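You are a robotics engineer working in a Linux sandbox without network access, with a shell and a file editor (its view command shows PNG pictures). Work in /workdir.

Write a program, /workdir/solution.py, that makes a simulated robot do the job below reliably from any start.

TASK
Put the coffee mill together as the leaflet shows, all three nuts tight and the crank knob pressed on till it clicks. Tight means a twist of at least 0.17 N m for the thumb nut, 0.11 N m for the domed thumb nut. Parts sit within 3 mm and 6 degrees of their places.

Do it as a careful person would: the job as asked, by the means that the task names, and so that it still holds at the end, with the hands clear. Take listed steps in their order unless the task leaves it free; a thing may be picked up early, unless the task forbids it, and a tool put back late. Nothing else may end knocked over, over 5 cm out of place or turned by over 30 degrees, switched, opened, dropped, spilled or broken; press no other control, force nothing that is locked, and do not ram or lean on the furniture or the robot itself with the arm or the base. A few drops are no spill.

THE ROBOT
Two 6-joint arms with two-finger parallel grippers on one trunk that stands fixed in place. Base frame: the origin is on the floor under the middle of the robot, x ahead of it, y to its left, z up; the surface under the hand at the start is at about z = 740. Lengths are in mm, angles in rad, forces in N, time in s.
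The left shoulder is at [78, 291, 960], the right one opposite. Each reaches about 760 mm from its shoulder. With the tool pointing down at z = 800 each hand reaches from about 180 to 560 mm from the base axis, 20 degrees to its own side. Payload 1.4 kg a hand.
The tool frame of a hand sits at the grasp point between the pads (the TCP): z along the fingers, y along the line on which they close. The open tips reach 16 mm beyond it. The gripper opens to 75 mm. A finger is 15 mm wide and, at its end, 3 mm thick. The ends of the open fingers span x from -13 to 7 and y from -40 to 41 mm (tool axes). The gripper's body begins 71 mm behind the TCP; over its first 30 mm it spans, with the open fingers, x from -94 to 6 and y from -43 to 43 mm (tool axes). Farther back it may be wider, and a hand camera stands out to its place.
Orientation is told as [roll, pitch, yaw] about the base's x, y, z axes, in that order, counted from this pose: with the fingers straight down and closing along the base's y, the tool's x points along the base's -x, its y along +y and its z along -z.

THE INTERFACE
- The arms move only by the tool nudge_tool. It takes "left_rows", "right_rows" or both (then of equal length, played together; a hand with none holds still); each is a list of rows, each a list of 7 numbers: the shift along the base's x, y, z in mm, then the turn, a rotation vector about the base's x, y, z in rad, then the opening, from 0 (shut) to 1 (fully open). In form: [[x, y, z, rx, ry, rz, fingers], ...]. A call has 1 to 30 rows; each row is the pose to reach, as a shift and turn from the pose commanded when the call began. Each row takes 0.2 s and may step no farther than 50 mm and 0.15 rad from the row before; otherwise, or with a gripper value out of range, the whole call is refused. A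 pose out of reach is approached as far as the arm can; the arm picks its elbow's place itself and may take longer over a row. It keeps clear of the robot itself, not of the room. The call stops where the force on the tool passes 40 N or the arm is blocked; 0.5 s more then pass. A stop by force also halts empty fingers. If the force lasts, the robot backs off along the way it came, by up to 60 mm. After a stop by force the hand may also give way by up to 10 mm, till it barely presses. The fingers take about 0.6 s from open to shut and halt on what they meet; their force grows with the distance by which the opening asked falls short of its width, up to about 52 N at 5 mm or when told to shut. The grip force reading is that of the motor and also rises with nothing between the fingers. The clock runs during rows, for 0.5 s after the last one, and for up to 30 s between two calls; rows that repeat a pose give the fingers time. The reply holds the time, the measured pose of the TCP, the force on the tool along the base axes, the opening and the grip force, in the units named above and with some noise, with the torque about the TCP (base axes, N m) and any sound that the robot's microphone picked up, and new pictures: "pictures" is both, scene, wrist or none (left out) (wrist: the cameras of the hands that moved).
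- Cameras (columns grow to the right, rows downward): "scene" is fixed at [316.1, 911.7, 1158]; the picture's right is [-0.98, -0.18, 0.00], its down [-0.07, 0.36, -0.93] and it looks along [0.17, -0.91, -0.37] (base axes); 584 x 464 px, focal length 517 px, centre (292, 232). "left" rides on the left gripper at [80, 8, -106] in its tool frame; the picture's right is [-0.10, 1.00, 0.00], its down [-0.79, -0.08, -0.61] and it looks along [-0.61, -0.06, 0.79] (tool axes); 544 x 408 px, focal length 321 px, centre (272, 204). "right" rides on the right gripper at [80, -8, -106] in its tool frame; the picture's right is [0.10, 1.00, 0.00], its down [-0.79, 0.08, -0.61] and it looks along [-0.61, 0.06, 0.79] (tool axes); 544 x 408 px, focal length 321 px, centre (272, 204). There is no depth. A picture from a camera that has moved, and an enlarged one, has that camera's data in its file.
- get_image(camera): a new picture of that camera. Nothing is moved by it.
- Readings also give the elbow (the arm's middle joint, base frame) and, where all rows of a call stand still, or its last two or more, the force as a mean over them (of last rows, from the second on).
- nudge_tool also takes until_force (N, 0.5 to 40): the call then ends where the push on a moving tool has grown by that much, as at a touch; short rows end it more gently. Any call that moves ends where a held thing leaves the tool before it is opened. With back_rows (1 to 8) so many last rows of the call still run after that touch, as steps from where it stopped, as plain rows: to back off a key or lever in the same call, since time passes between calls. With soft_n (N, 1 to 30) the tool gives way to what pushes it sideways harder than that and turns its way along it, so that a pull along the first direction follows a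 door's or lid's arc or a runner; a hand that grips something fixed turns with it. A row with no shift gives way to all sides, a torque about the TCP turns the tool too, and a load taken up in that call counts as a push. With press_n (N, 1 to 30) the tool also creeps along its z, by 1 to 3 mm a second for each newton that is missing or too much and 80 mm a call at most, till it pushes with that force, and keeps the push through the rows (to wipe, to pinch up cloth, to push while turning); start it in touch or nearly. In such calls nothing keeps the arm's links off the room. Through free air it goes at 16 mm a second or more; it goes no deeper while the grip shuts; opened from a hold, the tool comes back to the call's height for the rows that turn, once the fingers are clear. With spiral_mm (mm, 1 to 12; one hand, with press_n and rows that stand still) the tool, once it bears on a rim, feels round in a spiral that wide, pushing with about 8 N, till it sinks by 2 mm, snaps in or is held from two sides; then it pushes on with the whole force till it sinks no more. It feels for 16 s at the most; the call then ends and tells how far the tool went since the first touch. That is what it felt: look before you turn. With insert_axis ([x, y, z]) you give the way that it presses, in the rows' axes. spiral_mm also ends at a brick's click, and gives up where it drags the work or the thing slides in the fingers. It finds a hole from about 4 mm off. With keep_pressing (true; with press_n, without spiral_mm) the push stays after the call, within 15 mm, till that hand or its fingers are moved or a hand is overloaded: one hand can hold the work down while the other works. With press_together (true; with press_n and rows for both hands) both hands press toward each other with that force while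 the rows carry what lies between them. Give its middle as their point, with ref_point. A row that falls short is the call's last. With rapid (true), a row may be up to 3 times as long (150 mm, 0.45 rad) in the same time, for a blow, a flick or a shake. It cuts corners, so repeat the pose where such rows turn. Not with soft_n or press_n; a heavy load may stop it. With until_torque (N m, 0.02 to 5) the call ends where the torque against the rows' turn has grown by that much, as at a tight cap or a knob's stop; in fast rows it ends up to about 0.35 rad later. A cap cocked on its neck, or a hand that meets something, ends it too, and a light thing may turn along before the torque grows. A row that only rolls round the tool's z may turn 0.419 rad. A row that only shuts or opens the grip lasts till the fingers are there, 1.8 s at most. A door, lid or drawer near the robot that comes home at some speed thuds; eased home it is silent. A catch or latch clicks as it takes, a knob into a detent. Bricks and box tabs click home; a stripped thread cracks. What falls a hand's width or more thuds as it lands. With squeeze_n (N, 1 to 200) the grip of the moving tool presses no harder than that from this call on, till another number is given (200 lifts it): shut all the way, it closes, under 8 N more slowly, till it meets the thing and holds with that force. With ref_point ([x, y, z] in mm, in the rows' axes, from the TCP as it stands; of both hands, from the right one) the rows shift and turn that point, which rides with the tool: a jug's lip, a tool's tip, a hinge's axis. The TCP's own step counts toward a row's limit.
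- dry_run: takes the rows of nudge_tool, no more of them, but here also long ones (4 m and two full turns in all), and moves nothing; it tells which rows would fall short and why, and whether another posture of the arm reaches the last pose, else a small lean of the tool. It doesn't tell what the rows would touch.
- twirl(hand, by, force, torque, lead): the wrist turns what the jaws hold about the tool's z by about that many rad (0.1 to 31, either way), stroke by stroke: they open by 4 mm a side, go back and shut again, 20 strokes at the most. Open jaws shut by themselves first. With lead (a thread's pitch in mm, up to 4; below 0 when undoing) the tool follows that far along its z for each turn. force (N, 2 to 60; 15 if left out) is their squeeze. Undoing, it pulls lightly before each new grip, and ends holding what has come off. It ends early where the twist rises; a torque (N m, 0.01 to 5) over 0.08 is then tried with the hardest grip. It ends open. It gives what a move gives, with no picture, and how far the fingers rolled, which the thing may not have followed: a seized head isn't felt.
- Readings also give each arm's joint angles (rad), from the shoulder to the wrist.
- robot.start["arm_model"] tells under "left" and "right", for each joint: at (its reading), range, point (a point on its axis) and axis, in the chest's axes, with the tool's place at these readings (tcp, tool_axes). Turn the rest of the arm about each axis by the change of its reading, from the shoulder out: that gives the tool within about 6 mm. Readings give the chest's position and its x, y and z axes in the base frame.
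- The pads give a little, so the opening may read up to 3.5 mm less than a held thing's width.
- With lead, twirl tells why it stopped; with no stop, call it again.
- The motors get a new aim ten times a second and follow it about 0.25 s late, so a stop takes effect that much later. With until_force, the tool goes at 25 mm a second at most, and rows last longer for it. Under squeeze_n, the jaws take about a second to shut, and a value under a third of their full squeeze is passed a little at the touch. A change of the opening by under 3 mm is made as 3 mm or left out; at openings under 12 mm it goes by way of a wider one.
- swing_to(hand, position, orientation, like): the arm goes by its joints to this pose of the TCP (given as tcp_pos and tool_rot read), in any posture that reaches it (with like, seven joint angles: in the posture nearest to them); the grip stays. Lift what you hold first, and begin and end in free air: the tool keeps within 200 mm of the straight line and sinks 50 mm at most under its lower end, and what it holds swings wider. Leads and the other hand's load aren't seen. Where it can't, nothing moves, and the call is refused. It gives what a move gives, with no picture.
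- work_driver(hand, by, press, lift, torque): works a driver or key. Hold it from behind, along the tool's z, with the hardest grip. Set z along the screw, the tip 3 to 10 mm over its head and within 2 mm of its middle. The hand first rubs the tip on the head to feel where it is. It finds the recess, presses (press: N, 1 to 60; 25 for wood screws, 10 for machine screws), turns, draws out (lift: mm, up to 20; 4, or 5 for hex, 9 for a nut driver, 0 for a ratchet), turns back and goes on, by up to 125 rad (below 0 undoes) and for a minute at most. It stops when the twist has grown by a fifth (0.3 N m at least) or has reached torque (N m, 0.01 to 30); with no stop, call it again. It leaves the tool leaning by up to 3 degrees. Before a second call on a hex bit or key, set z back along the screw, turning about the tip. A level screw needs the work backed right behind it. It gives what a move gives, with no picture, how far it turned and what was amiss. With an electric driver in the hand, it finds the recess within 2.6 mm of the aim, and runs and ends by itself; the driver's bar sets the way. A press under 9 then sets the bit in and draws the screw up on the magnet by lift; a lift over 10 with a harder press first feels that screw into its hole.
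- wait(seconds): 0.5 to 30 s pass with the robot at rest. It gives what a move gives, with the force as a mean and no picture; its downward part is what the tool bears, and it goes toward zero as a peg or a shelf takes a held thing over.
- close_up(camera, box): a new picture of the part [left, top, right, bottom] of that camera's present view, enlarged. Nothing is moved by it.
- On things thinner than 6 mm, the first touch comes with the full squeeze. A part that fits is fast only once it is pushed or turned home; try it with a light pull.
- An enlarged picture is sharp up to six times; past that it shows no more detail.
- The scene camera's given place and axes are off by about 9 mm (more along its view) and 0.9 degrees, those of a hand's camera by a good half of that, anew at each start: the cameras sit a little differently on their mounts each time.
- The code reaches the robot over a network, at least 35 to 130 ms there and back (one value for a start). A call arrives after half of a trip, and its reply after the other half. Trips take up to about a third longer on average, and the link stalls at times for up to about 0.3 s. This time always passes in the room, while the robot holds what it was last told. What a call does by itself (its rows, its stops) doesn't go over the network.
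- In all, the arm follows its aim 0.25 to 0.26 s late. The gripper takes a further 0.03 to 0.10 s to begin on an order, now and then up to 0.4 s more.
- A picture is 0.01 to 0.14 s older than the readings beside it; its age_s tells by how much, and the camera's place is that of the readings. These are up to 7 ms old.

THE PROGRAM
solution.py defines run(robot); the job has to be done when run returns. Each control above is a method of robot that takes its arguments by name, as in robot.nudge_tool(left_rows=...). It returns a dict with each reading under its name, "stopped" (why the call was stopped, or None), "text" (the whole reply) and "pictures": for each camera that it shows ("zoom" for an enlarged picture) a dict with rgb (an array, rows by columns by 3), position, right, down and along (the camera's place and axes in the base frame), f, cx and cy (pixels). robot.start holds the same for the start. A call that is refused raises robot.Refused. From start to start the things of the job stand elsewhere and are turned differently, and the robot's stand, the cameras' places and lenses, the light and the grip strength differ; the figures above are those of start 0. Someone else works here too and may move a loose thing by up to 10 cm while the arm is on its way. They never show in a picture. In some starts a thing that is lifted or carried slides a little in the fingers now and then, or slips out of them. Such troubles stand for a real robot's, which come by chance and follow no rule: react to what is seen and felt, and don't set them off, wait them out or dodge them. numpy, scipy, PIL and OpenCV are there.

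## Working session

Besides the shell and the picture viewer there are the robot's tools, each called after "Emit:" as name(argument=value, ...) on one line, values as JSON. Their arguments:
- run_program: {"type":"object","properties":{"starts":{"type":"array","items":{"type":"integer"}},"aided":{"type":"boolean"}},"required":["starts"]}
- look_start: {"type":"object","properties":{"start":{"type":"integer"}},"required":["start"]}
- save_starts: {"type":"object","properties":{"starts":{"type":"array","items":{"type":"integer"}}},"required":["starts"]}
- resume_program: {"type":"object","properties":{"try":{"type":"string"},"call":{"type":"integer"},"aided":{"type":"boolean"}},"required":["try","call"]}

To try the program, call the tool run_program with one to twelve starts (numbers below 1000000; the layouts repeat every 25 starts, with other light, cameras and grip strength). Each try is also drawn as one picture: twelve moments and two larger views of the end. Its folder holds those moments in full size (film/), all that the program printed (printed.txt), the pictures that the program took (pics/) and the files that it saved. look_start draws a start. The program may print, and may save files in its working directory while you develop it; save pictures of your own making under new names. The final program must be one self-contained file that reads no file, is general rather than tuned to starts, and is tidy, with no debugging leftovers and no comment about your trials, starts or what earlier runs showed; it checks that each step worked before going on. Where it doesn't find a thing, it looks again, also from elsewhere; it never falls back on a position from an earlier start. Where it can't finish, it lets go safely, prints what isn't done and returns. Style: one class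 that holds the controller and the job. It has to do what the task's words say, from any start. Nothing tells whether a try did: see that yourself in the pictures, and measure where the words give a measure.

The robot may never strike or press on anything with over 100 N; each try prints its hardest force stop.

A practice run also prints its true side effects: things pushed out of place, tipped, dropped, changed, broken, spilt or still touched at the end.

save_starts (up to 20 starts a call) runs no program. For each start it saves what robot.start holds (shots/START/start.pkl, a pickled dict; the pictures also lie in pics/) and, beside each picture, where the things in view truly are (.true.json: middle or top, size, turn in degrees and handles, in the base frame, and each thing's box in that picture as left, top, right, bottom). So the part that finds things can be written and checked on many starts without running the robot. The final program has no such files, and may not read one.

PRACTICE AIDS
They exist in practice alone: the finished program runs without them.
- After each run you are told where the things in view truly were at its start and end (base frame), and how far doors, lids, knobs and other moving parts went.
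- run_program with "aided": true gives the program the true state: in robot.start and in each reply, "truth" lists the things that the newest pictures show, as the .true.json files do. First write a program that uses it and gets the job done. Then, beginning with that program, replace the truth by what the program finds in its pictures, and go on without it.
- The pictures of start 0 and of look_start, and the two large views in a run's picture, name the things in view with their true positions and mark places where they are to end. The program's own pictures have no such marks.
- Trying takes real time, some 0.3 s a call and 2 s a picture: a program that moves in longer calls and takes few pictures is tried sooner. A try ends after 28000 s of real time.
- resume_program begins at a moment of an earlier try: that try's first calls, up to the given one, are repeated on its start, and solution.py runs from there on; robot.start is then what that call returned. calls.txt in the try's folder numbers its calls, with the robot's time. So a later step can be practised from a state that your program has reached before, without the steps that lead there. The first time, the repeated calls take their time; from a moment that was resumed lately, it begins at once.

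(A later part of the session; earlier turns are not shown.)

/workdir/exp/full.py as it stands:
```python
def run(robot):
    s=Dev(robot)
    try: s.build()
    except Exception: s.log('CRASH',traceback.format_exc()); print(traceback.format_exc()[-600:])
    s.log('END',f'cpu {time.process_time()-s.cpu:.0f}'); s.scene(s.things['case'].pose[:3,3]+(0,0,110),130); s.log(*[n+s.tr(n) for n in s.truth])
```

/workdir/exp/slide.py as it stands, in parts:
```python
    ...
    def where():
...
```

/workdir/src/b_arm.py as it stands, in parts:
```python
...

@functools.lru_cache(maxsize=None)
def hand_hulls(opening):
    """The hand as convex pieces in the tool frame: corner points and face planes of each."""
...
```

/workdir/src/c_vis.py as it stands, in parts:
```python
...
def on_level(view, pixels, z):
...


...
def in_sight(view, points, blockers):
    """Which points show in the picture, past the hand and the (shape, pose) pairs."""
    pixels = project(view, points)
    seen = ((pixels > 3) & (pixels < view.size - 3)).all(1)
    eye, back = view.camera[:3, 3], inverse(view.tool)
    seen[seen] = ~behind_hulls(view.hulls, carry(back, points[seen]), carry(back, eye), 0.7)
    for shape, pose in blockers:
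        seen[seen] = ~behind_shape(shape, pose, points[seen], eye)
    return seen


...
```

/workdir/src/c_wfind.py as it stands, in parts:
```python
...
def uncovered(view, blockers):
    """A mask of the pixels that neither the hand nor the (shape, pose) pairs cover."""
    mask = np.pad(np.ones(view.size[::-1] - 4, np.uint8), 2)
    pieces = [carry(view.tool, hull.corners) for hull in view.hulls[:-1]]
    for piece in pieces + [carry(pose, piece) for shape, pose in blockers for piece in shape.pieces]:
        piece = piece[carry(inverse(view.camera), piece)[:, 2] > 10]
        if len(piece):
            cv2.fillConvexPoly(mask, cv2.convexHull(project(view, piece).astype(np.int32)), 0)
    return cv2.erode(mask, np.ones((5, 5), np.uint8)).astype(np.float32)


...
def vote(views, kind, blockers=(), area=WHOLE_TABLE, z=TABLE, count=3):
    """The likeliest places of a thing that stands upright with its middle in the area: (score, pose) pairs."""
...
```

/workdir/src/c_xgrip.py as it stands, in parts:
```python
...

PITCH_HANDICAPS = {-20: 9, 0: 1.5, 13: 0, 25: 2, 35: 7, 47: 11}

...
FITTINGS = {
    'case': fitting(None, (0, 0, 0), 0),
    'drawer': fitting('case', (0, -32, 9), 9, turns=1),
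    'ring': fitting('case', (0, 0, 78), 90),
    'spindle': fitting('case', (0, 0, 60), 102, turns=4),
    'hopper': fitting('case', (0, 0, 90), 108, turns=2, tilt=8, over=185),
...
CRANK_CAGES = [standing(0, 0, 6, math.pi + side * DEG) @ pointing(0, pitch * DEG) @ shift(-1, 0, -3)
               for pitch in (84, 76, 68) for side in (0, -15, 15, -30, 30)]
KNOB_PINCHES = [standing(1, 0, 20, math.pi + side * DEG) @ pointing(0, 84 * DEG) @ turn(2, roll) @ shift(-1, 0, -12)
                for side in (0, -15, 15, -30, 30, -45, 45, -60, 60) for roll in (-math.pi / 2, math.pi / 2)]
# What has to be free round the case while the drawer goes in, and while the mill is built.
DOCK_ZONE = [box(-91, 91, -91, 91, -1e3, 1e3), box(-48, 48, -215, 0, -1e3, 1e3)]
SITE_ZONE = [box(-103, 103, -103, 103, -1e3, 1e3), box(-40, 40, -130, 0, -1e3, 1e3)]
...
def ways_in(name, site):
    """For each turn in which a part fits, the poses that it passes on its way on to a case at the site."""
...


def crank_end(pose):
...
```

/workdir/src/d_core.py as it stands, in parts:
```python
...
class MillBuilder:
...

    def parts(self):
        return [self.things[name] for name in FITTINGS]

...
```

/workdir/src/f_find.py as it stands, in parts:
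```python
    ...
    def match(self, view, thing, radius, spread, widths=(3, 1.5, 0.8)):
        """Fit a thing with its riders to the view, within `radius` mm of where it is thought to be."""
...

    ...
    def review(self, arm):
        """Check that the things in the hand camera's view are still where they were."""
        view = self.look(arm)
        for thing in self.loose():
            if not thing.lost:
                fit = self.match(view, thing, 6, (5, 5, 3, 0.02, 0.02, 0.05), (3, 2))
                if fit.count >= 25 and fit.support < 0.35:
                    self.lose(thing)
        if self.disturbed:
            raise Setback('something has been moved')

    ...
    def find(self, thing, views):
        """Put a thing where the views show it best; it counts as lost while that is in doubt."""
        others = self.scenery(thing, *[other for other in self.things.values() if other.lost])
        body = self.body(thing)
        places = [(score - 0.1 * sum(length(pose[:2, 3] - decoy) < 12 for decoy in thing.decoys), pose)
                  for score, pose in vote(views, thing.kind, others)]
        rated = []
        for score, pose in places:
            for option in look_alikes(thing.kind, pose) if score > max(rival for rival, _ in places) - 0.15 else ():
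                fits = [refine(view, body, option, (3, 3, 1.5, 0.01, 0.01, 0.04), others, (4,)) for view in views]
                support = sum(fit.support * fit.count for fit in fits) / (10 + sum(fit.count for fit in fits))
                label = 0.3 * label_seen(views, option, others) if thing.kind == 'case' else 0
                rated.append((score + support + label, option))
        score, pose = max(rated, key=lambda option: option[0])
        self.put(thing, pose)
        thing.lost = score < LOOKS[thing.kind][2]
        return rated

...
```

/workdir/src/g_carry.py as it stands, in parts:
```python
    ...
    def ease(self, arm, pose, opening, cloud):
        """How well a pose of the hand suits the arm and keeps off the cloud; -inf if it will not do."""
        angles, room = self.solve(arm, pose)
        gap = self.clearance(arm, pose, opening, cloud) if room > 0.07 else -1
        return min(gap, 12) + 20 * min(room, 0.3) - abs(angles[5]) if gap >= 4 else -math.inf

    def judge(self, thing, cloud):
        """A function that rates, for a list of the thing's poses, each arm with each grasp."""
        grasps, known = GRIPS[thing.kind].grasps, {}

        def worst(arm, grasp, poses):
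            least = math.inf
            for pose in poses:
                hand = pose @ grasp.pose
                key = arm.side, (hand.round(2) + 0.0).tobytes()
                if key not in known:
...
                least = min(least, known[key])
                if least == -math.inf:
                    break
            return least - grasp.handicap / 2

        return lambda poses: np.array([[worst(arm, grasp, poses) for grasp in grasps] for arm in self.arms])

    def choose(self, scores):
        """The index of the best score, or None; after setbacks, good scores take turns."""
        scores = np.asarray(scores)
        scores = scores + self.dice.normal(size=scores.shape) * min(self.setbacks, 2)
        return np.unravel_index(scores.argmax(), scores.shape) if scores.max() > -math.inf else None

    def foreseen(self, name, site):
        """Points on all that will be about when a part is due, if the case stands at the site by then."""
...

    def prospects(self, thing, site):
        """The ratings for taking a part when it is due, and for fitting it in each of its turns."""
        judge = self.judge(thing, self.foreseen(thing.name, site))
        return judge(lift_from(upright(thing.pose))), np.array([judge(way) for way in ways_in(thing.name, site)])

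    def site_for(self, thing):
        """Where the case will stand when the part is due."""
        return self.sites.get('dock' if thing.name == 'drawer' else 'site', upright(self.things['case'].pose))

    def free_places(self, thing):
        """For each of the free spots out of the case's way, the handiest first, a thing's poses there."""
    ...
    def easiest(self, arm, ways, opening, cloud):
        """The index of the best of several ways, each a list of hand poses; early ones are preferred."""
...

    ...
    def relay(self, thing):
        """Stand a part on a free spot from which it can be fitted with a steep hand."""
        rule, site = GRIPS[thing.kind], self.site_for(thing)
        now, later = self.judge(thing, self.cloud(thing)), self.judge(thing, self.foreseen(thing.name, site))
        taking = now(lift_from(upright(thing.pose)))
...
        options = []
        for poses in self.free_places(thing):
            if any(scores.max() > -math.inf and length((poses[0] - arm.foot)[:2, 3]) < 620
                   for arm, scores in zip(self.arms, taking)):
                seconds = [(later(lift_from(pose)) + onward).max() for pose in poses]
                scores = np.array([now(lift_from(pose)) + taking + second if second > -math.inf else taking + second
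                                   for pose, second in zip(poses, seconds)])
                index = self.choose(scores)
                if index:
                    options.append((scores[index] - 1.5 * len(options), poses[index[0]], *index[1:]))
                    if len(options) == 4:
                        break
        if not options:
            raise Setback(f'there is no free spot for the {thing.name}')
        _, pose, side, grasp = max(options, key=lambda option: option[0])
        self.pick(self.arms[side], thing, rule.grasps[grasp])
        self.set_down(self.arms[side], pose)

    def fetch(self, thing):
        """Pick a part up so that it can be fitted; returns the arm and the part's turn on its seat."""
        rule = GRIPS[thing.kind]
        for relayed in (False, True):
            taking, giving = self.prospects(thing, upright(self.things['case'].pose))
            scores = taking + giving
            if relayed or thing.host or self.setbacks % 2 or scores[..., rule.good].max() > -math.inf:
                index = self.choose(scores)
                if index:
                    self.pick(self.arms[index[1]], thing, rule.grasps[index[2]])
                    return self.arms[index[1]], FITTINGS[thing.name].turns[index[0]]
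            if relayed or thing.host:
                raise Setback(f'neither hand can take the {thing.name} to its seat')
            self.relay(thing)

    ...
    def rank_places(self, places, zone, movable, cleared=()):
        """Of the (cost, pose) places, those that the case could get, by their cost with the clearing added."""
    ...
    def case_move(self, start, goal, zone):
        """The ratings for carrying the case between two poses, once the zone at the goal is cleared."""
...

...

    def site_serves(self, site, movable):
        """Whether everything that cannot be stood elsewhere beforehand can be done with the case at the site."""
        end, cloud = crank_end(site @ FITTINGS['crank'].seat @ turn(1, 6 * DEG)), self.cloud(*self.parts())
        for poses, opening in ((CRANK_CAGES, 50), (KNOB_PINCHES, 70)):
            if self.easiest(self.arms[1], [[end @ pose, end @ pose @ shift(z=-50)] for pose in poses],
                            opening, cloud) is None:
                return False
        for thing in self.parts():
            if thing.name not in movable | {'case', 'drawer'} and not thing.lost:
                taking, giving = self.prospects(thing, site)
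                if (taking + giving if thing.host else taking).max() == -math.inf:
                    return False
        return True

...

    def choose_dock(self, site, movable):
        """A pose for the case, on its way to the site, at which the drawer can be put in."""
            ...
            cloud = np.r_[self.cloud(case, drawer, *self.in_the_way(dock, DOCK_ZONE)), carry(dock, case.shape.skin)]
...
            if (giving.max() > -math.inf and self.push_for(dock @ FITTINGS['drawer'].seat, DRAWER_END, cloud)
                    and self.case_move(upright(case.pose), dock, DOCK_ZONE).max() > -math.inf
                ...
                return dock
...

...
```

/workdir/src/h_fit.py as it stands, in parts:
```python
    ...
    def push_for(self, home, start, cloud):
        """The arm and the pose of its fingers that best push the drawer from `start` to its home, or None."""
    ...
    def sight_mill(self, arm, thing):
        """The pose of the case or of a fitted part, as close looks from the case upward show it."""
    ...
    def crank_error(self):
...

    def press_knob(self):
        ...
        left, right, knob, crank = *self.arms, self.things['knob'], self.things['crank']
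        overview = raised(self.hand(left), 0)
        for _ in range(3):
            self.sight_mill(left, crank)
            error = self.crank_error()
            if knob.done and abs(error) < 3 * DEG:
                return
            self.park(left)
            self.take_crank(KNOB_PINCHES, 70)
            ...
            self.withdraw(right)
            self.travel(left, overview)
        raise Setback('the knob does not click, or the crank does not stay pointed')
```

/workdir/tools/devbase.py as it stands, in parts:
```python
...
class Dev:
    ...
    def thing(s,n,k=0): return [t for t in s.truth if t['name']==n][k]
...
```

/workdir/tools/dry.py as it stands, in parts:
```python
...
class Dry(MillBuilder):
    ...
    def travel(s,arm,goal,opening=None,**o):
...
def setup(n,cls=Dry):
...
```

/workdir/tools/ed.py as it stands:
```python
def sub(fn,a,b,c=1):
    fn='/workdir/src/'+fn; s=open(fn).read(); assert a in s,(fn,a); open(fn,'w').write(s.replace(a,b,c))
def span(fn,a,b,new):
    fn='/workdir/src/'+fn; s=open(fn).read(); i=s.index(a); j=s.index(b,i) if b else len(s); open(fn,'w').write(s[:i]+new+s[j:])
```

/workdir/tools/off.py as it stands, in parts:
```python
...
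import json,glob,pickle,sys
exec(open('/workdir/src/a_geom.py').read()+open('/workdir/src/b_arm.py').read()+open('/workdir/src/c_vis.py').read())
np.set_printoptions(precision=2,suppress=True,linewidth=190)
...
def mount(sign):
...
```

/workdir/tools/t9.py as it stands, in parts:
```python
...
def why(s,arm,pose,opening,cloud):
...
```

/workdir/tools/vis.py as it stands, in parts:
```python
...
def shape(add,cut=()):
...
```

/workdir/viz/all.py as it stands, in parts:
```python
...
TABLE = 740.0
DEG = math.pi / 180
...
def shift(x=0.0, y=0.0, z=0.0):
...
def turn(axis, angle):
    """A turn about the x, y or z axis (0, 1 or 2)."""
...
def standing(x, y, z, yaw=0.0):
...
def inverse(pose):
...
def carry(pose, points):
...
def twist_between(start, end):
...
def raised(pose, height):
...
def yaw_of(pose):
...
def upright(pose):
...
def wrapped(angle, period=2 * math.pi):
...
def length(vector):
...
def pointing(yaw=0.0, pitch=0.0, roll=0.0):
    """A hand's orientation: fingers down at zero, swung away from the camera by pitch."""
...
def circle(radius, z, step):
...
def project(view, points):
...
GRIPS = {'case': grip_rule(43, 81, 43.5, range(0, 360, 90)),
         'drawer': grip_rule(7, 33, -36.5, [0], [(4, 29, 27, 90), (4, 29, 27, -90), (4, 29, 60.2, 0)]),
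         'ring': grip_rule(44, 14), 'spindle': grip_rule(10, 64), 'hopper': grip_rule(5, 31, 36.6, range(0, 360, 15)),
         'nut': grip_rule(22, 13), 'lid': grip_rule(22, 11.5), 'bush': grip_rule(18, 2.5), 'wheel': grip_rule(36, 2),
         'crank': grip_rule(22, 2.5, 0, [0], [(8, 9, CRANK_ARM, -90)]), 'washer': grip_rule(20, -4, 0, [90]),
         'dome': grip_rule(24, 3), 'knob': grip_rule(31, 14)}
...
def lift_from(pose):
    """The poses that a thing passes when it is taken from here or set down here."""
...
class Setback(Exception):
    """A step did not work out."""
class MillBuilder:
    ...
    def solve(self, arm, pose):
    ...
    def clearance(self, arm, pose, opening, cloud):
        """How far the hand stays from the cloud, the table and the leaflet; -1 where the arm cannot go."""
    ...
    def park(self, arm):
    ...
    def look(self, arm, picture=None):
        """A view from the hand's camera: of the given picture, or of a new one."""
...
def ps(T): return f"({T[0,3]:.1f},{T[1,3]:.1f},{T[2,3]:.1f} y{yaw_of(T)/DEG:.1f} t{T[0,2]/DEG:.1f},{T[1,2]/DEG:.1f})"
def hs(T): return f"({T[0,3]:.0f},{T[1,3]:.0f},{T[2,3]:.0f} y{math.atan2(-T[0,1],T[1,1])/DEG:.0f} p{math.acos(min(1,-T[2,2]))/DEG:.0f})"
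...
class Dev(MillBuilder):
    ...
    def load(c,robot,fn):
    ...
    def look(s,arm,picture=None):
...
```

```bash
cd /workdir; tail -n +15 runs/040_start112/log.txt | cut -c1-200 | head -90; cat /tmp/a.txt /tmp/b.txt
```

```text
[24 60s] ===== drawer cpu 46
[24 60s] choose_site -> (368.0,134.0,740.0 y-106.0 t0.0,0.0)
[24 60s] choose_dock -> (360.7,149.7,740.0 y-15.0 t0.0,0.0)
[24 60s] pick left case (317,154,838 y-93 p13)
[29 102s]  see l case 0.90/410 d [ 0.7  1.7  0.1 -0.6  0.5  0.3] (361.4,151.4,740.1 y-92.6 t0.5,0.6) T@0(368,153,740 y-92 t0)
[32 107s]  grip l {'squeeze_n': 200} 42.2 (319,155,838 y-93 p13)
[34 109s]  see l case* 0.82/402 d [ 0.8 -1.7  3.  -0.2  0.5  0.7] (341.6,163.5,769.9 y-91.7 t3.8,-1.7) T@0(350,162,762 y-91 t4)
[34 109s] set_down (360.7,149.7,740.0 y-15.0 t0.0,0.0)
[36 115s]  see l case* 0.85/403 d [ 0.4 -0.2 -0.2 -0.  -0.2  0.1] (360.2,147.2,778.3 y-15.2 t-0.1,-2.0) T@0(368,148,774 y-15 t2)
[38 119s]  let_go (348,106,838 y-16 p12)
[41 122s]  see l case 0.94/392 d [-1.  -2.9  0.8 -0.3 -0.1  0. ] (359.7,146.8,740.8 y-15.0 t-0.1,0.4) T@0(369,152,740 y-14 t0)
[41 122s] relay drawer
[41 122s]  pick right drawer (232,168,786 y70 p13)
[45 137s]   see r drawer 0.75/750 d [ 1.2 -0.7  0.7  0.5 -0.   0. ] (208.7,178.8,740.7 y-20.2 t-0.0,-0.5) T@0(215,182,740 y-20 t0)
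[48 142s]   grip r {'squeeze_n': 200} 3.1 (233,169,788 y70 p13)
[50 144s]   see r drawer* 0.73/597 d [-1.8 -0.6  0.2  1.   0.3  0.1] (206.4,176.2,777.8 y-20.2 t0.4,-0.5) T@0(214,178,774 y-19 t1)
[50 144s]  set_down (202.0,179.8,740.0 y0.0 t0.0,0.0)
[52 147s]   see r drawer* 0.81/594 d [ 0.2 -0.1 -0.1 -0.1 -0.1  0. ] (202.4,182.2,783.8 y-0.4 t-0.2,-0.3) T@0(208,185,782 y0 t1)
[54 151s]   let_go (229,180,790 y90 p12)
[57 154s]   see r drawer 0.81/708 d [ 0.2  3.2  1.9  1.4  0.4 -0.2] (202.2,183.1,741.9 y-0.2 t0.4,-1.4) T@0(209,184,740 y1 t0)
[57 154s] pick left drawer (200,145,791 y-0 p13)
[60 164s]  review drawer 0.25/594 (202.2,183.1,741.9 y-0.2 t0.4,-1.4) T@0(209,184,740 y1 t0)
[60 164s]  review wheel 0.20/60 (232.6,-19.4,740.0 y0.0 t0.0,0.0) T@0(242,-16,740 y65 t0)
[60 164s]  review crank 0.21/24 (231.4,318.2,740.0 y132.4 t0.0,0.0) T@0(210,349,740 y133 t0)
[60 164s] SETBACK drawer something has been moved < finish_drawer put_drawer_in fetch pick review
[60 164s] search ['drawer', 'wheel']
[70 190s]  find drawer 130/102  (202.0,181.8,740.0 y0.0 t0.0,0.0) T@0(209,184,740 y1 t0)
[70 190s]  find wheel 154  (234.0,-16.0,740.0 y0.0 t0.0,0.0) T@0(242,-16,740 y65 t0)
[70 190s] choose_site -> (368.0,134.0,740.0 y-98.0 t0.0,0.0)
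[70 190s] choose_dock -> (359.7,146.8,740.8 y-15.0 t0.0,0.0)
[70 190s] pick left drawer (200,145,790 y-0 p13)
[72 207s]  review drawer 0.23/619 (202.0,181.8,740.0 y0.0 t0.0,0.0) T@0(209,184,740 y1 t0)
[72 207s]  review wheel 0.08/63 (234.0,-16.0,740.0 y0.0 t0.0,0.0) T@0(242,-16,740 y65 t0)
[72 207s]  review crank 0.17/24 (231.4,318.2,740.0 y132.4 t0.0,0.0) T@0(210,349,740 y133 t0)
[72 207s] SETBACK drawer something has been moved < finish_drawer put_drawer_in fetch pick review
[72 207s] search ['drawer', 'wheel']
[82 233s]  find drawer 123/86/74  (200.0,181.8,740.0 y0.0 t0.0,0.0) T@0(209,184,740 y1 t0)
[82 233s]  find wheel 143  (234.0,-18.0,740.0 y0.0 t0.0,0.0) T@0(242,-16,740 y65 t0)
[82 233s] choose_site -> (368.0,134.0,740.0 y-106.0 t0.0,0.0)
[82 233s] choose_dock -> (359.7,146.8,740.8 y-15.0 t0.0,0.0)
[82 233s] pick left drawer (198,145,790 y-0 p13)
[84 253s]  review drawer 0.23/615 (200.0,181.8,740.0 y0.0 t0.0,0.0) T@0(209,184,740 y1 t0)
[84 253s]  review wheel 0.09/67 (234.0,-18.0,740.0 y0.0 t0.0,0.0) T@0(242,-16,740 y65 t0)
[84 253s] SETBACK drawer something has been moved < finish_drawer put_drawer_in fetch pick review
[84 253s] search ['drawer', 'wheel']
[94 278s]  find drawer 108/88/82 LOST (200.0,181.8,740.0 y0.0 t0.0,0.0) T@0(209,184,740 y1 t0)
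[94 278s]  find wheel 130/72  (234.0,-16.0,740.0 y0.0 t0.0,0.0) T@0(242,-16,740 y65 t0)
[107 311s]  find drawer 115/86/65  (202.0,181.8,740.0 y0.0 t0.0,0.0) T@0(209,184,740 y1 t0)
[107 311s] choose_site -> (368.0,134.0,740.0 y-98.0 t0.0,0.0)
[107 311s] choose_dock -> (359.7,146.8,740.8 y-15.0 t0.0,0.0)
[107 311s] pick left drawer (200,145,790 y-0 p13)
[110 335s]  review drawer 0.21/602 (202.0,181.8,740.0 y0.0 t0.0,0.0) T@0(209,184,740 y1 t0)
[110 335s]  review wheel 0.07/67 (234.0,-16.0,740.0 y0.0 t0.0,0.0) T@0(242,-16,740 y65 t0)
[110 335s]  review crank 0.10/20 (231.4,318.2,740.0 y132.4 t0.0,0.0) T@0(210,349,740 y133 t0)
[110 335s] SETBACK drawer something has been moved < finish_drawer put_drawer_in fetch pick review
[110 335s] search ['drawer', 'wheel']
[120 361s]  find drawer 103/68/66 LOST (200.0,181.8,740.0 y0.0 t0.0,0.0) T@0(209,184,740 y1 t0)
[120 361s]  find wheel 126/80  (234.0,-16.0,740.0 y0.0 t0.0,0.0) T@0(242,-16,740 y65 t0)
[133 394s]  find drawer 113/81/69  (202.0,181.8,740.0 y0.0 t0.0,0.0) T@0(209,184,740 y1 t0)
[133 394s] choose_site -> (368.0,134.0,740.0 y-98.0 t0.0,0.0)
[133 394s] choose_dock -> (359.7,146.8,740.8 y-15.0 t0.0,0.0)
[133 394s] pick left drawer (200,145,790 y-0 p13)
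[136 416s]  review drawer 0.21/624 (202.0,181.8,740.0 y0.0 t0.0,0.0) T@0(209,184,740 y1 t0)
[136 416s]  review wheel 0.09/65 (234.0,-16.0,740.0 y0.0 t0.0,0.0) T@0(242,-16,740 y65 t0)
[136 416s]  review crank 0.00/21 (231.4,318.2,740.0 y132.4 t0.0,0.0) T@0(210,349,740 y133 t0)
[136 416s] SETBACK drawer something has been moved < finish_drawer put_drawer_in fetch pick review
[136 416s] search ['drawer', 'wheel']
[146 442s]  find drawer 91/83/68 LOST (609.9,-1.9,740.0 y-109.5 t0.0,0.0) T@0(209,184,740 y1 t0)
[146 442s]  find wheel 118/66/59 LOST (234.0,-18.0,740.0 y0.0 t0.0,0.0) T@0(242,-16,740 y65 t0)
[159 475s]  find drawer 78/76/61 LOST (603.9,-365.9,740.0 y-113.4 t0.0,0.0) T@0(209,184,740 y1 t0)
[159 475s]  find wheel 144/79  (234.0,-20.0,740.0 y0.0 t0.0,0.0) T@0(242,-16,740 y65 t0)
[159 475s] choose_site -> (356.0,134.0,740.0 y-90.0 t0.0,0.0)
[159 475s] choose_dock -> (359.7,146.8,740.8 y-15.0 t0.0,0.0)
[159 475s] relay drawer
[159 475s] SETBACK drawer there is no free spot for the drawer < finish_drawer put_drawer_in fetch relay
[159 475s] choose_site -> (368.0,146.0,740.0 y-98.0 t0.0,0.0)
[159 475s] choose_dock -> (359.7,146.8,740.8 y-15.0 t0.0,0.0)
[159 475s] relay drawer
[159 475s] SETBACK drawer there is no free spot for the drawer < finish_drawer put_drawer_in fetch relay
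[159 475s] choose_site -> (356.0,134.0,740.0 y-98.0 t0.0,0.0)
[159 475s] choose_dock -> (359.7,146.8,740.8 y-15.0 t0.0,0.0)
[159 475s] relay drawer
[159 475s] SETBACK drawer there is no free spot for the drawer < finish_drawer put_drawer_in fetch relay
[159 475s] tidy_up 
[160 508s] END cpu 188
[161 508s] caseT@0(369,152,740 y-14 t0) drawerT@0(209,184,740 y1 t0) ringT@0(497,40,740 y4 t0) spindleT@0(523,-52,748 y-96 t0) hopperT@0(463,310,740 y-93 t0) lidT@0(313,361,740 y85 t0) bushT@0(411,-48
113 1208s cpu108 relays 2 casemoves 1 setbacks 0 poor 0 crash 0 The coffee mill is put together.
114 1418s cpu65 relays 0 casemoves 1 setbacks 4 poor 5 crash 1 knob: the case is not where it was
115 1162s cpu256 relays 2 casemoves 1 setbacks 0 poor 4 crash 0 The coffee mill is put together.
```

```bash
cd /workdir; ls runs/040_start112/*.jpg | head -20; python tools/mont.py viz/m.png 3 1 runs/040_start112/v0060_review_drawer.jpg runs/040_start112/v0072_review_drawer.jpg runs/040_start112/v0029_case.jpg runs/040_start112/v0034_case.jpg runs/040_start112/v0045_drawer.jpg runs/040_start112/v0057_drawer.jpg; sed -n 58,62p runs/040_start112/calls.txt | cut -c1-300
```

```text
runs/040_start112/v0029_case.jpg
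runs/040_start112/v0034_case.jpg
runs/040_start112/v0036_case.jpg
runs/040_start112/v0041_case.jpg
runs/040_start112/v0045_drawer.jpg
runs/040_start112/v0050_drawer.jpg
runs/040_start112/v0052_drawer.jpg
runs/040_start112/v0057_drawer.jpg
runs/040_start112/v0060_review_crank.jpg
runs/040_start112/v0060_review_drawer.jpg
runs/040_start112/v0060_review_wheel.jpg
runs/040_start112/v0072_review_crank.jpg
runs/040_start112/v0072_review_drawer.jpg
runs/040_start112/v0072_review_wheel.jpg
runs/040_start112/v0084_review_drawer.jpg
runs/040_start112/v0084_review_wheel.jpg
runs/040_start112/v0110_review_crank.jpg
runs/040_start112/v0110_review_drawer.jpg
runs/040_start112/v0110_review_wheel.jpg
runs/040_start112/v0136_review_crank.jpg
58 160.4 s nudge_tool
59 164.1 s nudge_tool
60 164.2 s get_image
61 169.4 s nudge_tool
62 169.5 s get_image
```

View /workdir/viz/m.png

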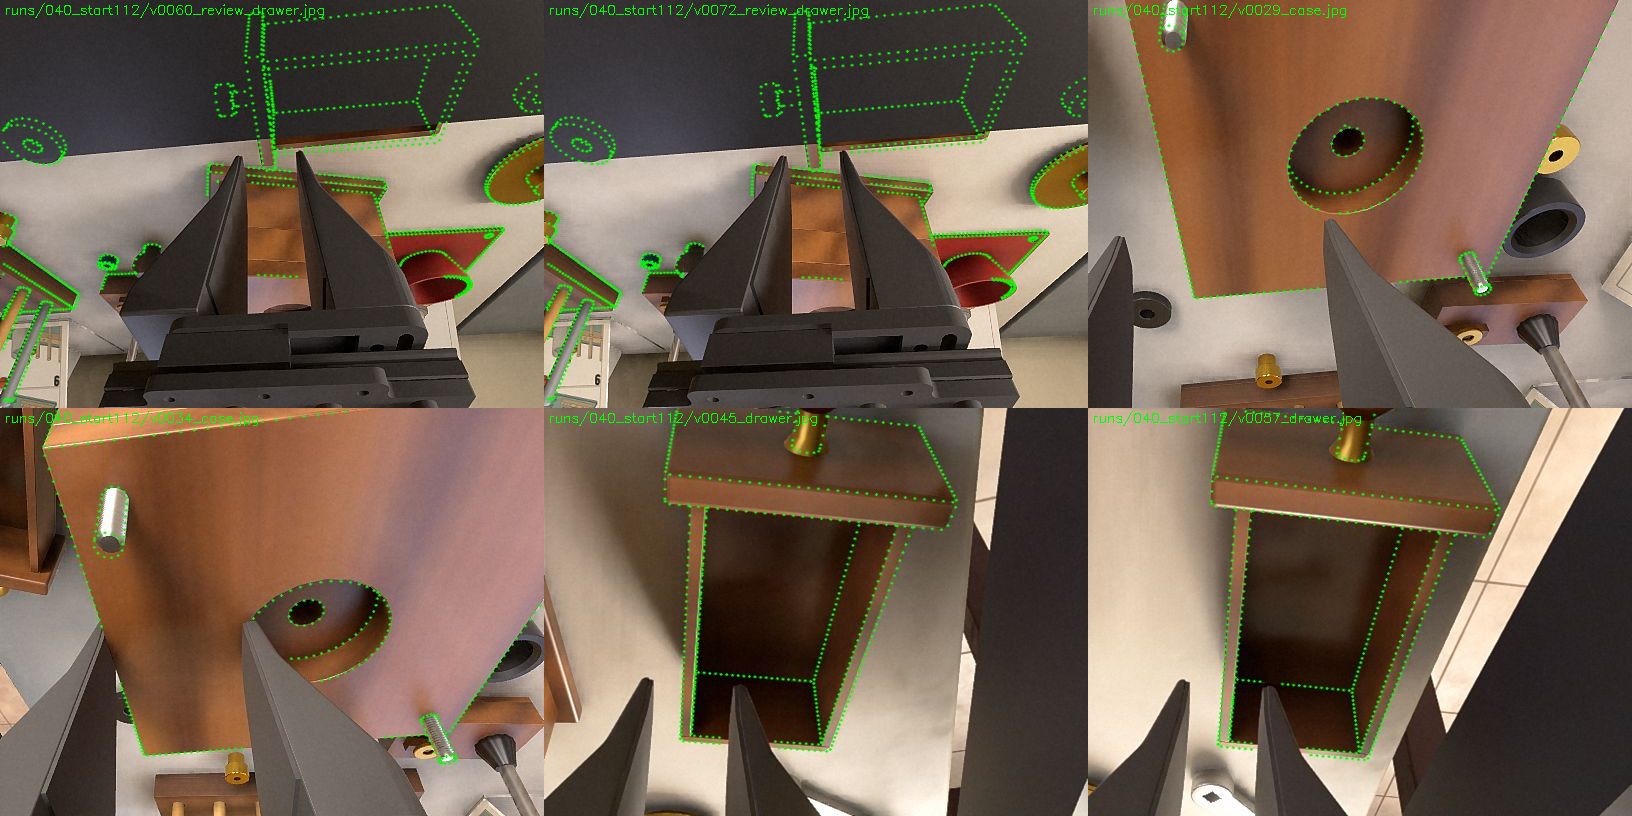

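```bash
cd /workdir/tools; ls ../runs/040_start112/pics | head -30 | tr '\n' ' '; cat > ck.py <<'E'
from sv import *
from PIL import Image
def ck(run,n=None):
    f=sorted(glob.glob(f'/workdir/runs/{run}/ck_*.pkl')); f=[x for x in f if n is None or int(x.split('ck_')[1][:4])<=n][-1]
    return Dev.load(None,f)
def pic(fn):
    p=json.load(open(fn.replace('.png','.json'))); p['rgb']=np.array(Image.open(fn).convert('RGB')); return p
E
ls ../runs/040_start112/pics | sed -n '30,60p' | tr '\n' ' '; cat ../runs/040_start112/pics/$(ls ../runs/040_start112/pics | grep json | sed -n 20p)
```

```text
000_left.json 000_left.png 000_right.json 000_right.png 000_scene.json 000_scene.png 004_left.json 004_left.png 006_left.json 006_left.png 009_left.json 009_left.png 012_left.json 012_left.png 014_left.json 014_left.png 018_right.json 018_right.png 021_right.json 021_right.png 023_right.json 023_right.png 026_right.json 026_right.png 028_right.json 028_right.png 031_right.json 031_right.png 037_left.json 037_left.png 037_left.png 038_zoom.json 038_zoom.png 044_zoom.json 044_zoom.png 047_zoom.json 047_zoom.png 053_zoom.json 053_zoom.png 057_right.json 057_right.png 058_zoom.json 058_zoom.png 064_zoom.json 064_zoom.png 067_zoom.json 067_zoom.png 072_zoom.json 072_zoom.png 076_left.json 076_left.png 079_left.json 079_left.png 081_left.json 081_left.png 084_left.json 084_left.png 086_left.json 086_left.png 089_left.json 089_left.png {"position": [201.1, 83.2, 919.7], "right": [-0.9746, 0.2238, 0.0045], "down": [0.1319, 0.5573, 0.8198], "along": [0.181, 0.7996, -0.5727], "f": 321.1, "cx": 272.0, "cy": 204.0, "age_s": 0.024}
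```

```bash
cd /workdir/tools; cat > t10.py <<'E'
from ck import *
s=ck('040_start112'); ims=[]
for f in ('076_left','014_left','012_left','023_right'):
    a=s.arms['right' in f]; a.opening=20; v=s.look(a,pic(f'/workdir/runs/040_start112/pics/{f}.png')); im=v.rgb[...,::-1].copy()
    P=np.array([(160,y,838) for y in range(-430,431,10)]); P=P[carry(inverse(v.camera),P)[:,2]>5]
    for p in project(v,P): cv2.circle(im,(int(p[0]),int(p[1])),2,(0,255,0),-1)
    ims.append(im)
cv2.imwrite('../viz/m.png',np.vstack([np.hstack(ims[:2]),np.hstack(ims[2:])]))
E
python t10.py;  cat /tmp/a.txt /tmp/b.txt
```

```text
113 1208s cpu108 relays 2 casemoves 1 setbacks 0 poor 0 crash 0 The coffee mill is put together.
114 1418s cpu65 relays 0 casemoves 1 setbacks 4 poor 5 crash 1 knob: the case is not where it was
115 1162s cpu256 relays 2 casemoves 1 setbacks 0 poor 4 crash 0 The coffee mill is put together.
```

View /workdir/viz/m.png

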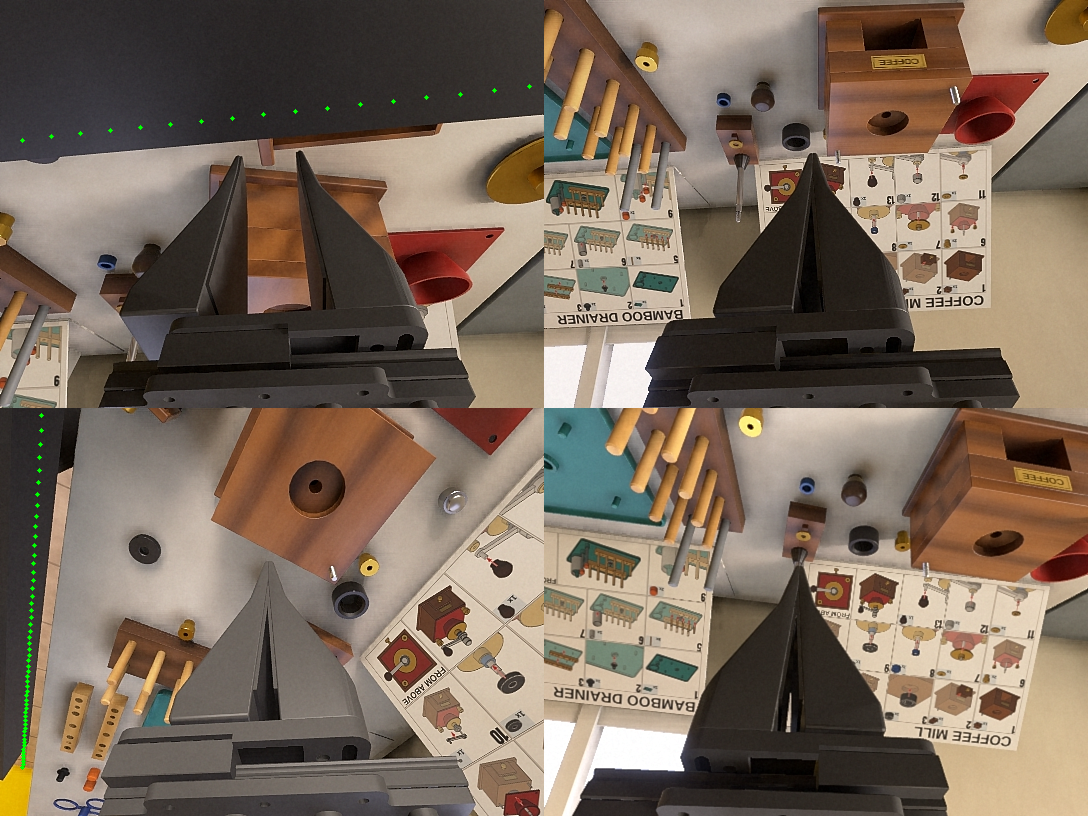

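```bash
cd /workdir/tools; pkill -f dry.py; cat /tmp/a.txt /tmp/b.txt; grep -E 'POOR|SETB|NOWAY|->' ../viz/dry114.txt ../viz/dry115.txt | cut -c1-170; python - <<'E'
from ed import *
sub('b_arm.py',"@functools.lru_cache(maxsize=None)\ndef hand_hulls",'''def behind_platform(points, eye):
    """Which of the points the edge of the robot's platform hides from the eye."""
    share = (838 - eye[2]) / np.minimum(points[..., 2] - eye[2], -1e-3)
    return (share > 0) & (share < 1) & (eye[0] + share * (points[..., 0] - eye[0]) < 172)


@functools.lru_cache(maxsize=None)
def hand_hulls''')
sub('c_vis.py',"""    seen = ((pixels > 3) & (pixels < view.size - 3)).all(1)
    eye, back = view.camera[:3, 3], inverse(view.tool)
""","""    eye, back = view.camera[:3, 3], inverse(view.tool)
    seen = ((pixels > 3) & (pixels < view.size - 3)).all(1) & ~behind_platform(points, eye)
""")
sub('c_vis.py','past the hand and the (shape','past the robot and the (shape')
sub('c_wfind.py',"""    mask = np.pad(np.ones(view.size[::-1] - 4, np.uint8), 2)
""","""    ground = on_level(view, np.dstack(np.meshgrid(*[np.arange(2, size - 2) for size in view.size])), TABLE)
    mask = np.pad(~behind_platform(ground, view.camera[:3, 3]), 2).astype(np.uint8)
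""")
sub('c_wfind.py','neither the hand nor the','neither the robot nor the')
sub('g_carry.py',"""        gap = self.clearance(arm, pose, opening, cloud) if room > 0.07 else -1
""","""        blind = behind_platform(np.r_[pose[:2, 3], TABLE], carry(pose, arm.mount[:3, 3])) and pose[2, 3] < 850
        gap = self.clearance(arm, pose, opening, cloud) if room > 0.07 and not blind else -1
""")
sub('f_find.py',"""            if not thing.lost:
                fit = self.match(view, thing, 6""","""            if not thing.lost and not self.doubts(thing, thing.pose):
                fit = self.match(view, thing, 6""")
sub('f_find.py',"""        places = [(score - 0.1 * sum(length(pose[:2, 3] - decoy) < 12 for decoy in thing.decoys), pose)
                  for score, pose in vote(views, thing.kind, others)]""","""        places = [(score - 0.1 * self.doubts(thing, pose), pose) for score, pose in vote(views, thing.kind, others)]""")
sub('d_core.py',"    def parts(self):",'''    def doubts(self, thing, pose):
        """How often a thing has been missed at this place."""
        return sum(length(pose[:2, 3] - decoy) < 12 for decoy in thing.decoys)

    def parts(self):''')
E
export OMP_NUM_THREADS=1; timeout 200 python -X faulthandler -c "
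import faulthandler,sys; faulthandler.dump_traceback_later(150); sys.argv=['dry.py','-v','100']; import runpy; runpy.run_path('dry.py',run_name='__main__')" 2>&1 | cut -c1-200 | head -40
```

```text
113 1208s cpu108 relays 2 casemoves 1 setbacks 0 poor 0 crash 0 The coffee mill is put together.
114 1418s cpu65 relays 0 casemoves 1 setbacks 4 poor 5 crash 1 knob: the case is not where it was
115 1162s cpu256 relays 2 casemoves 1 setbacks 0 poor 4 crash 0 The coffee mill is put together.
../viz/dry114.txt:[60s c9]choose_site -> (416.0,122.0,740.0 y-98.0 t0.0,0.0)
../viz/dry114.txt:[60s c11]choose_dock -> (418.8,70.3,740.0 y-88.1 t0.0,0.0)
../viz/dry114.txt:[126s c22]choose_site -> (380.0,74.0,740.0 y-98.0 t0.0,0.0)
../viz/dry114.txt:[315s c42]free_arc -> [13.5 79.4]
../viz/dry114.txt:[627s c46]free_arc -> [-8.3 86.3]
../viz/dry114.txt:[1073s c60]free_arc -> [-152.7  -95.4]
../viz/dry114.txt:[1417s c65]POORVIEW case 0 left (240,430,985 y29 p6)
../viz/dry114.txt:[1417s c65]SETBACK knob the case is not where it was < finish_part press_knob sight_mill sight_mill sight_mill locate locate
../viz/dry114.txt:[1417s c65]POORVIEW case 0 left (240,430,985 y29 p6)
../viz/dry114.txt:[1417s c65]SETBACK knob the case is not where it was < finish_part press_knob sight_mill sight_mill sight_mill locate locate
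../viz/dry114.txt:[1417s c65]POORVIEW case 0 left (240,430,985 y29 p6)
../viz/dry114.txt:[1417s c65]SETBACK knob the case is not where it was < finish_part press_knob sight_mill sight_mill sight_mill locate locate
../viz/dry114.txt:[1418s c65]POORVIEW case 0 left (240,430,985 y29 p6)
../viz/dry114.txt:[1418s c65]SETBACK knob the case is not where it was < finish_part press_knob sight_mill sight_mill sight_mill locate locate
../viz/dry114.txt:[1418s c65]POORVIEW case 0 left (240,430,985 y29 p6)
../viz/dry115.txt:[60s c9]choose_site -> (356.0,98.0,740.0 y-106.0 t0.0,0.0)
../viz/dry115.txt:[60s c11]choose_dock -> (397.0,219.0,740.0 y-94.1 t0.0,0.0)
../viz/dry115.txt:[158s c33]choose_site -> (368.0,134.0,740.0 y-114.0 t0.0,0.0)
../viz/dry115.txt:[347s c232]free_arc -> [-152.6   68. ]
../viz/dry115.txt:[538s c236]free_arc -> [-24.7  98.5]
../viz/dry115.txt:[957s c250]free_arc -> [-145.8   89.1]
../viz/dry115.txt:[1140s c256]POORVIEW spindle 0 left (240,430,985 y29 p6)
../viz/dry115.txt:[1141s c256]POORVIEW crank 0 left (240,430,985 y29 p6)
../viz/dry115.txt:[1158s c256]POORVIEW spindle 0 left (240,430,985 y29 p6)
../viz/dry115.txt:[1158s c256]POORVIEW crank 0 left (240,430,985 y29 p6)
[0s c0]case (554.9,145.3,740.0 y-173.3 t0.0,0.0)
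[60s c0]===== drawer
[60s c135]SETBACK drawer there is no place for the case that both hands reach < finish_drawer put_drawer_in dock_case choose_site
Timeout (0:02:30)!
Thread 0x00007fb99d732780 (most recent call first):
  File "/workdir/viz/all.py", line 360 in hull_distance
  File "/workdir/viz/all.py", line 1069 in clearance
  File "/workdir/viz/all.py", line 1380 in ease
  File "/workdir/viz/all.py", line 1393 in worst
  File "/workdir/viz/all.py", line 1399 in <lambda>
  File "/workdir/viz/all.py", line 1416 in prospects
  File "/workdir/viz/all.py", line 1596 in site_serves
  File "/workdir/viz/all.py", line 1619 in choose_site
  File "dry.py", line 68 in wrapper
  File "/workdir/viz/all.py", line 1655 in dock_case
  File "/workdir/viz/all.py", line 1678 in put_drawer_in
  File "/workdir/viz/all.py", line 1987 in finish_drawer
  File "dry.py", line 61 in logged
  File "/workdir/viz/all.py", line 1980 in attempt
  File "dry.py", line 63 in attempt
  File "/workdir/viz/all.py", line 2011 in build
  File "dry.py", line 91 in <module>
  File "<frozen runpy>", line 88 in _run_code
  File "<frozen runpy>", line 98 in _run_module_code
  File "<frozen runpy>", line 294 in run_path
  File "<string>", line 2 in <module>
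```

```bash
cd /workdir/tools; sed -n 1,32p ../viz/dry115.txt | cut -c1-120; cat > t11.py <<'E'
from top import *
from t9 import why
s=setup(100); t=s.things['second nut']; arm=s.arms[1]
for g in GRIPS['nut'].grasps:
    if s.solve(arm,t.pose@g.pose)[1]>.07:
        print(hs(t.pose@g.pose),{o.name:round(min(why(s,arm,p@g.pose,38,carry(o.pose,o.shape.skin))[3] for p in lift_from(t.pose))) for o in (s.things[k] for k in ('rack','block','spindle','washer'))})
print(ps(s.things['rack'].pose),ps(s.things['block'].pose))
E
python t11.py
```

```text
[0s c0]case (397.0,219.0,740.0 y-94.1 t0.0,0.0)
[60s c0]===== drawer
[60s c9]choose_site -> (356.0,98.0,740.0 y-106.0 t0.0,0.0)
[60s c11]choose_dock -> (397.0,219.0,740.0 y-94.1 t0.0,0.0)
[60s c11]relay wheel
[60s c19] pick left wheel (247,225,759 y-72 p13)
[77s c19] set_down (406.0,360.0,740.0 y-15.0 t0.0,0.0)
[87s c19]  let_go (404,359,757 y15 p13)
[90s c20]pick left drawer (403,43,788 y-99 p0)
[133s c21]let_go (301,227,799 y86 p0)
[158s c22]===== case
[158s c33]choose_site -> (368.0,134.0,740.0 y-114.0 t0.0,0.0)
[158s c38]relay second nut
[158s c223] pick left second nut (282,131,768 y-85 p0)
[169s c223] set_down (226.1,132.0,740.0 y180.0 t0.0,0.0)
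[176s c223]  let_go (227,131,766 y-45 p0)
[179s c223]pick left case (398,262,838 y-4 p13)
[192s c223]set_down (368.0,134.0,740.0 y-114.0 t0.0,0.0)
[198s c224] let_go (384,175,824 y-24 p13)
[218s c224]===== ring
[218s c225]pick left ring (523,196,771 y-26 p13)
[241s c226]let_go (366,135,847 y-24 p13)
[245s c226]===== spindle
[245s c227]pick left spindle (535,4,829 y-38 p25)
[271s c227]let_go (365,134,882 y6 p25)
[275s c227]===== hopper
[275s c228]pick left hopper (505,509,788 y45 p25)
[296s c229]slide_on 
[310s c229]let_go (404,141,877 y-84 p25)
[314s c229]===== first nut
[314s c231]pick left first nut (563,272,770 y-0 p13)
[331s c231]slide_on 
(670,-100,769 y-8 p47) {'rack': 21, 'block': 0, 'spindle': 0, 'washer': 6}
(670,-102,769 y7 p47) {'rack': 3, 'block': 0, 'spindle': 6, 'washer': 8}
(671,-105,769 y22 p47) {'rack': 0, 'block': 23, 'spindle': 23, 'washer': 50}
(672,-107,769 y37 p47) {'rack': 0, 'block': 35, 'spindle': 39, 'washer': 60}
(673,-108,769 y52 p47) {'rack': 0, 'block': 34, 'spindle': 55, 'washer': 60}
(458.0,-178.0,740.0 y0.0 t0.0,0.0) (557.9,-72.7,740.0 y-82.3 t0.0,0.0)
```

```bash
cd /workdir/tools; python - <<'E'
from ed import *
g='g_carry.py'
sub('c_xgrip.py',"35: 7, 47: 11}","35: 7, 41: 9, 47: 11}")
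sub('c_xgrip.py',"# What has to be free round","""# Poses, in the crank's frame, from which a hand looks along it.
CRANK_VIEWS = [shift(25, 0, 85) @ pointing(yaw * DEG, pitch * DEG)
               for yaw in (0, 20, 40, 60, 80, 100) for pitch in (10, 25)]
# What has to be free round""")
span(g,"        for poses in self.free_places(thing):","        if not options:",'''        for tried, poses in enumerate(self.free_places(thing)):
            if len(options) == 4 or options and tried > 10:
                break
            if any(scores.max() > -math.inf and length((poses[0] - arm.foot)[:2, 3]) < 620
                   for arm, scores in zip(self.arms, taking)):
                seconds = [(later(lift_from(pose), onward)).max() for pose in poses]
                scores = np.array([now(lift_from(pose), taking + second) for pose, second in zip(poses, seconds)])
                index = self.choose(scores)
                if index:
                    options.append((scores[index] - 1.5 * len(options), poses[index[0]], *index[1:]))
''')
span(g,"    def judge(","    def choose(",'''    def judge(self, thing, cloud):
        """A function that rates each arm with each grasp for a list of the thing's poses, on top of earlier ratings."""
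        grasps, known = GRIPS[thing.kind].grasps, {}

        def worst(arm, grasp, poses):
            least = math.inf
            for pose in poses:
                hand = pose @ grasp.pose
                key = arm.side, (hand.round(2) + 0.0).tobytes()
                if key not in known:
                    known[key] = self.ease(arm, hand, grasp.width + 16, cloud)
                least = min(least, known[key])
                if least == -math.inf:
                    break
            return least - grasp.handicap / 2

        def rate(poses, earlier=0.0):
            ratings = np.zeros((2, len(grasps))) + earlier
            for side, index in zip(*np.nonzero(ratings > -math.inf)):
                ratings[side, index] += worst(self.arms[side], grasps[index], poses)
            return ratings

        return rate

''')
sub(g,"seconds = [(later(lift_from(pose), onward)).max() for pose in poses]","seconds = [later(lift_from(pose), onward).max() for pose in poses]")
span(g,"    def prospects(","    def site_for(",'''    def prospects(self, thing, site):
        """The ratings for taking a part when it is due, and those for then fitting it in each of its turns."""
        judge = self.judge(thing, self.foreseen(thing.name, site))
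        taking = judge(lift_from(upright(thing.pose)))
        return taking, np.array([judge(way, taking) for way in ways_in(thing.name, site)])

''')
sub(g,"""        onward = np.where(rule.pitches <= 25""" if False else "onward = np.where(rule.good, np.max([later(way) for way in ways_in(thing.name, site)], 0), -math.inf)","onward = np.max([later(way, np.where(rule.good, 0, -math.inf)) for way in ways_in(thing.name, site)], 0)")
sub(g,"""            taking, giving = self.prospects(thing, upright(self.things['case'].pose))
            scores = taking + giving
""","""            scores = self.prospects(thing, upright(self.things['case'].pose))[1]
""")
span(g,"    def site_serves(","    def choose_dock(",'''    def site_flaws(self, site, movable, enough):
        """How many steps could not be done with the case at the site; the count stops once it is enough."""
        case, seat = self.things['case'], FITTINGS['drawer'].seat
        cloud = np.r_[self.cloud(*self.parts()), carry(site, case.shape.skin)]
        end = crank_end(site @ FITTINGS['crank'].seat @ turn(1, 6 * DEG))
        flaws = 2 * sum(self.easiest(self.arms[1], [[end @ pose, end @ pose @ shift(z=-50)] for pose in poses],
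                                     opening, cloud) is None for poses, opening in ((CRANK_CAGES, 50), (KNOB_PINCHES, 70)))
        flaws += 0.5 * (self.push_for(site @ seat, np.eye(4), cloud) is None)
        if flaws < enough and self.things['drawer'].host:
            flaws += 9 * (self.case_move(upright(case.pose), site, SITE_ZONE).max() == -math.inf)
        for thing in self.parts():
            if flaws < enough and thing.name not in movable | {'case', 'drawer'} and not thing.lost:
                taking, giving = self.prospects(thing, site)
                flaws += (giving if thing.host else taking).max() == -math.inf
        return flaws

    def choose_site(self, movable):
        """A pose for the case at which the left hand reaches the spindle's top and the right hand the crank."""
        case = self.things['case']

        def strain(pose):
            left, right = (length((pose - arm.foot)[:2, 3]) for arm in self.arms)
            return max((left - 335) / 42, (right - 520) / 60, abs(wrapped(yaw_of(pose) + 110 * DEG)) / 0.55, 0)

        poses = [standing(x, y, TABLE, yaw * DEG) for x in range(320, 441, 12) for y in range(50, 221, 12)
                 for yaw in range(-134, -85, 8)]
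        places = [(strain(pose) ** 2 + (pose is not case.pose), pose) for pose in poses + [case.pose]
                  if strain(pose) < 1]
        tried, best, least = [], None, 9
        for site in self.rank_places(places, SITE_ZONE, movable):
            if least and len(tried) < 25 and all(
                    length(twist_between(site, other) * (1, 1, 1, 0, 0, 120)) > 25 for other in tried):
                tried.append(site)
                flaws = self.site_flaws(site, movable, least)
                if flaws < least:
                    best, least = site, flaws
        if best is None:
            raise Setback('there is no place for the case that both hands reach')
        return best

''')
sub(g,"""            giving = self.judge(drawer, cloud)(ways_in('drawer', dock)[0])[:, GRIPS['drawer'].good]
""","""            giving = self.judge(drawer, cloud)(ways_in('drawer', dock)[0], np.where(GRIPS['drawer'].good, 0, -math.inf))
""")
span('h_fit.py',"        overview = raised(","            error = self.crank_error()","""        for _ in range(3):
            index = self.easiest(left, [[upright(crank.pose) @ pose] for pose in CRANK_VIEWS], 70, self.cloud())
            self.park(right)
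            self.travel(left, upright(crank.pose) @ CRANK_VIEWS[index or 0], 70)
            self.sight_mill(left, crank)
""")
sub('h_fit.py',"            self.travel(left, overview)\n","")
E
export OMP_NUM_THREADS=1; cd ..; tools/b.sh exp/full.py; cd tools; (nohup python dry.py $(seq 100 111) > /tmp/a.txt 2>&1 &) ; sleep 3; (nohup python dry.py $(seq 113 123) > /tmp/b.txt 2>&1 &); sleep 150; cat /tmp/a.txt /tmp/b.txt
```

```text
113 113s cpu18 relays 2 casemoves 1 setbacks 1 poor 0 crash 0 Not done: case, drawer, ring, spindle, hopper, first nut, second nut, 
114 1152s cpu72 relays 0 casemoves 1 setbacks 0 poor 0 crash 0 The coffee mill is put together.
```

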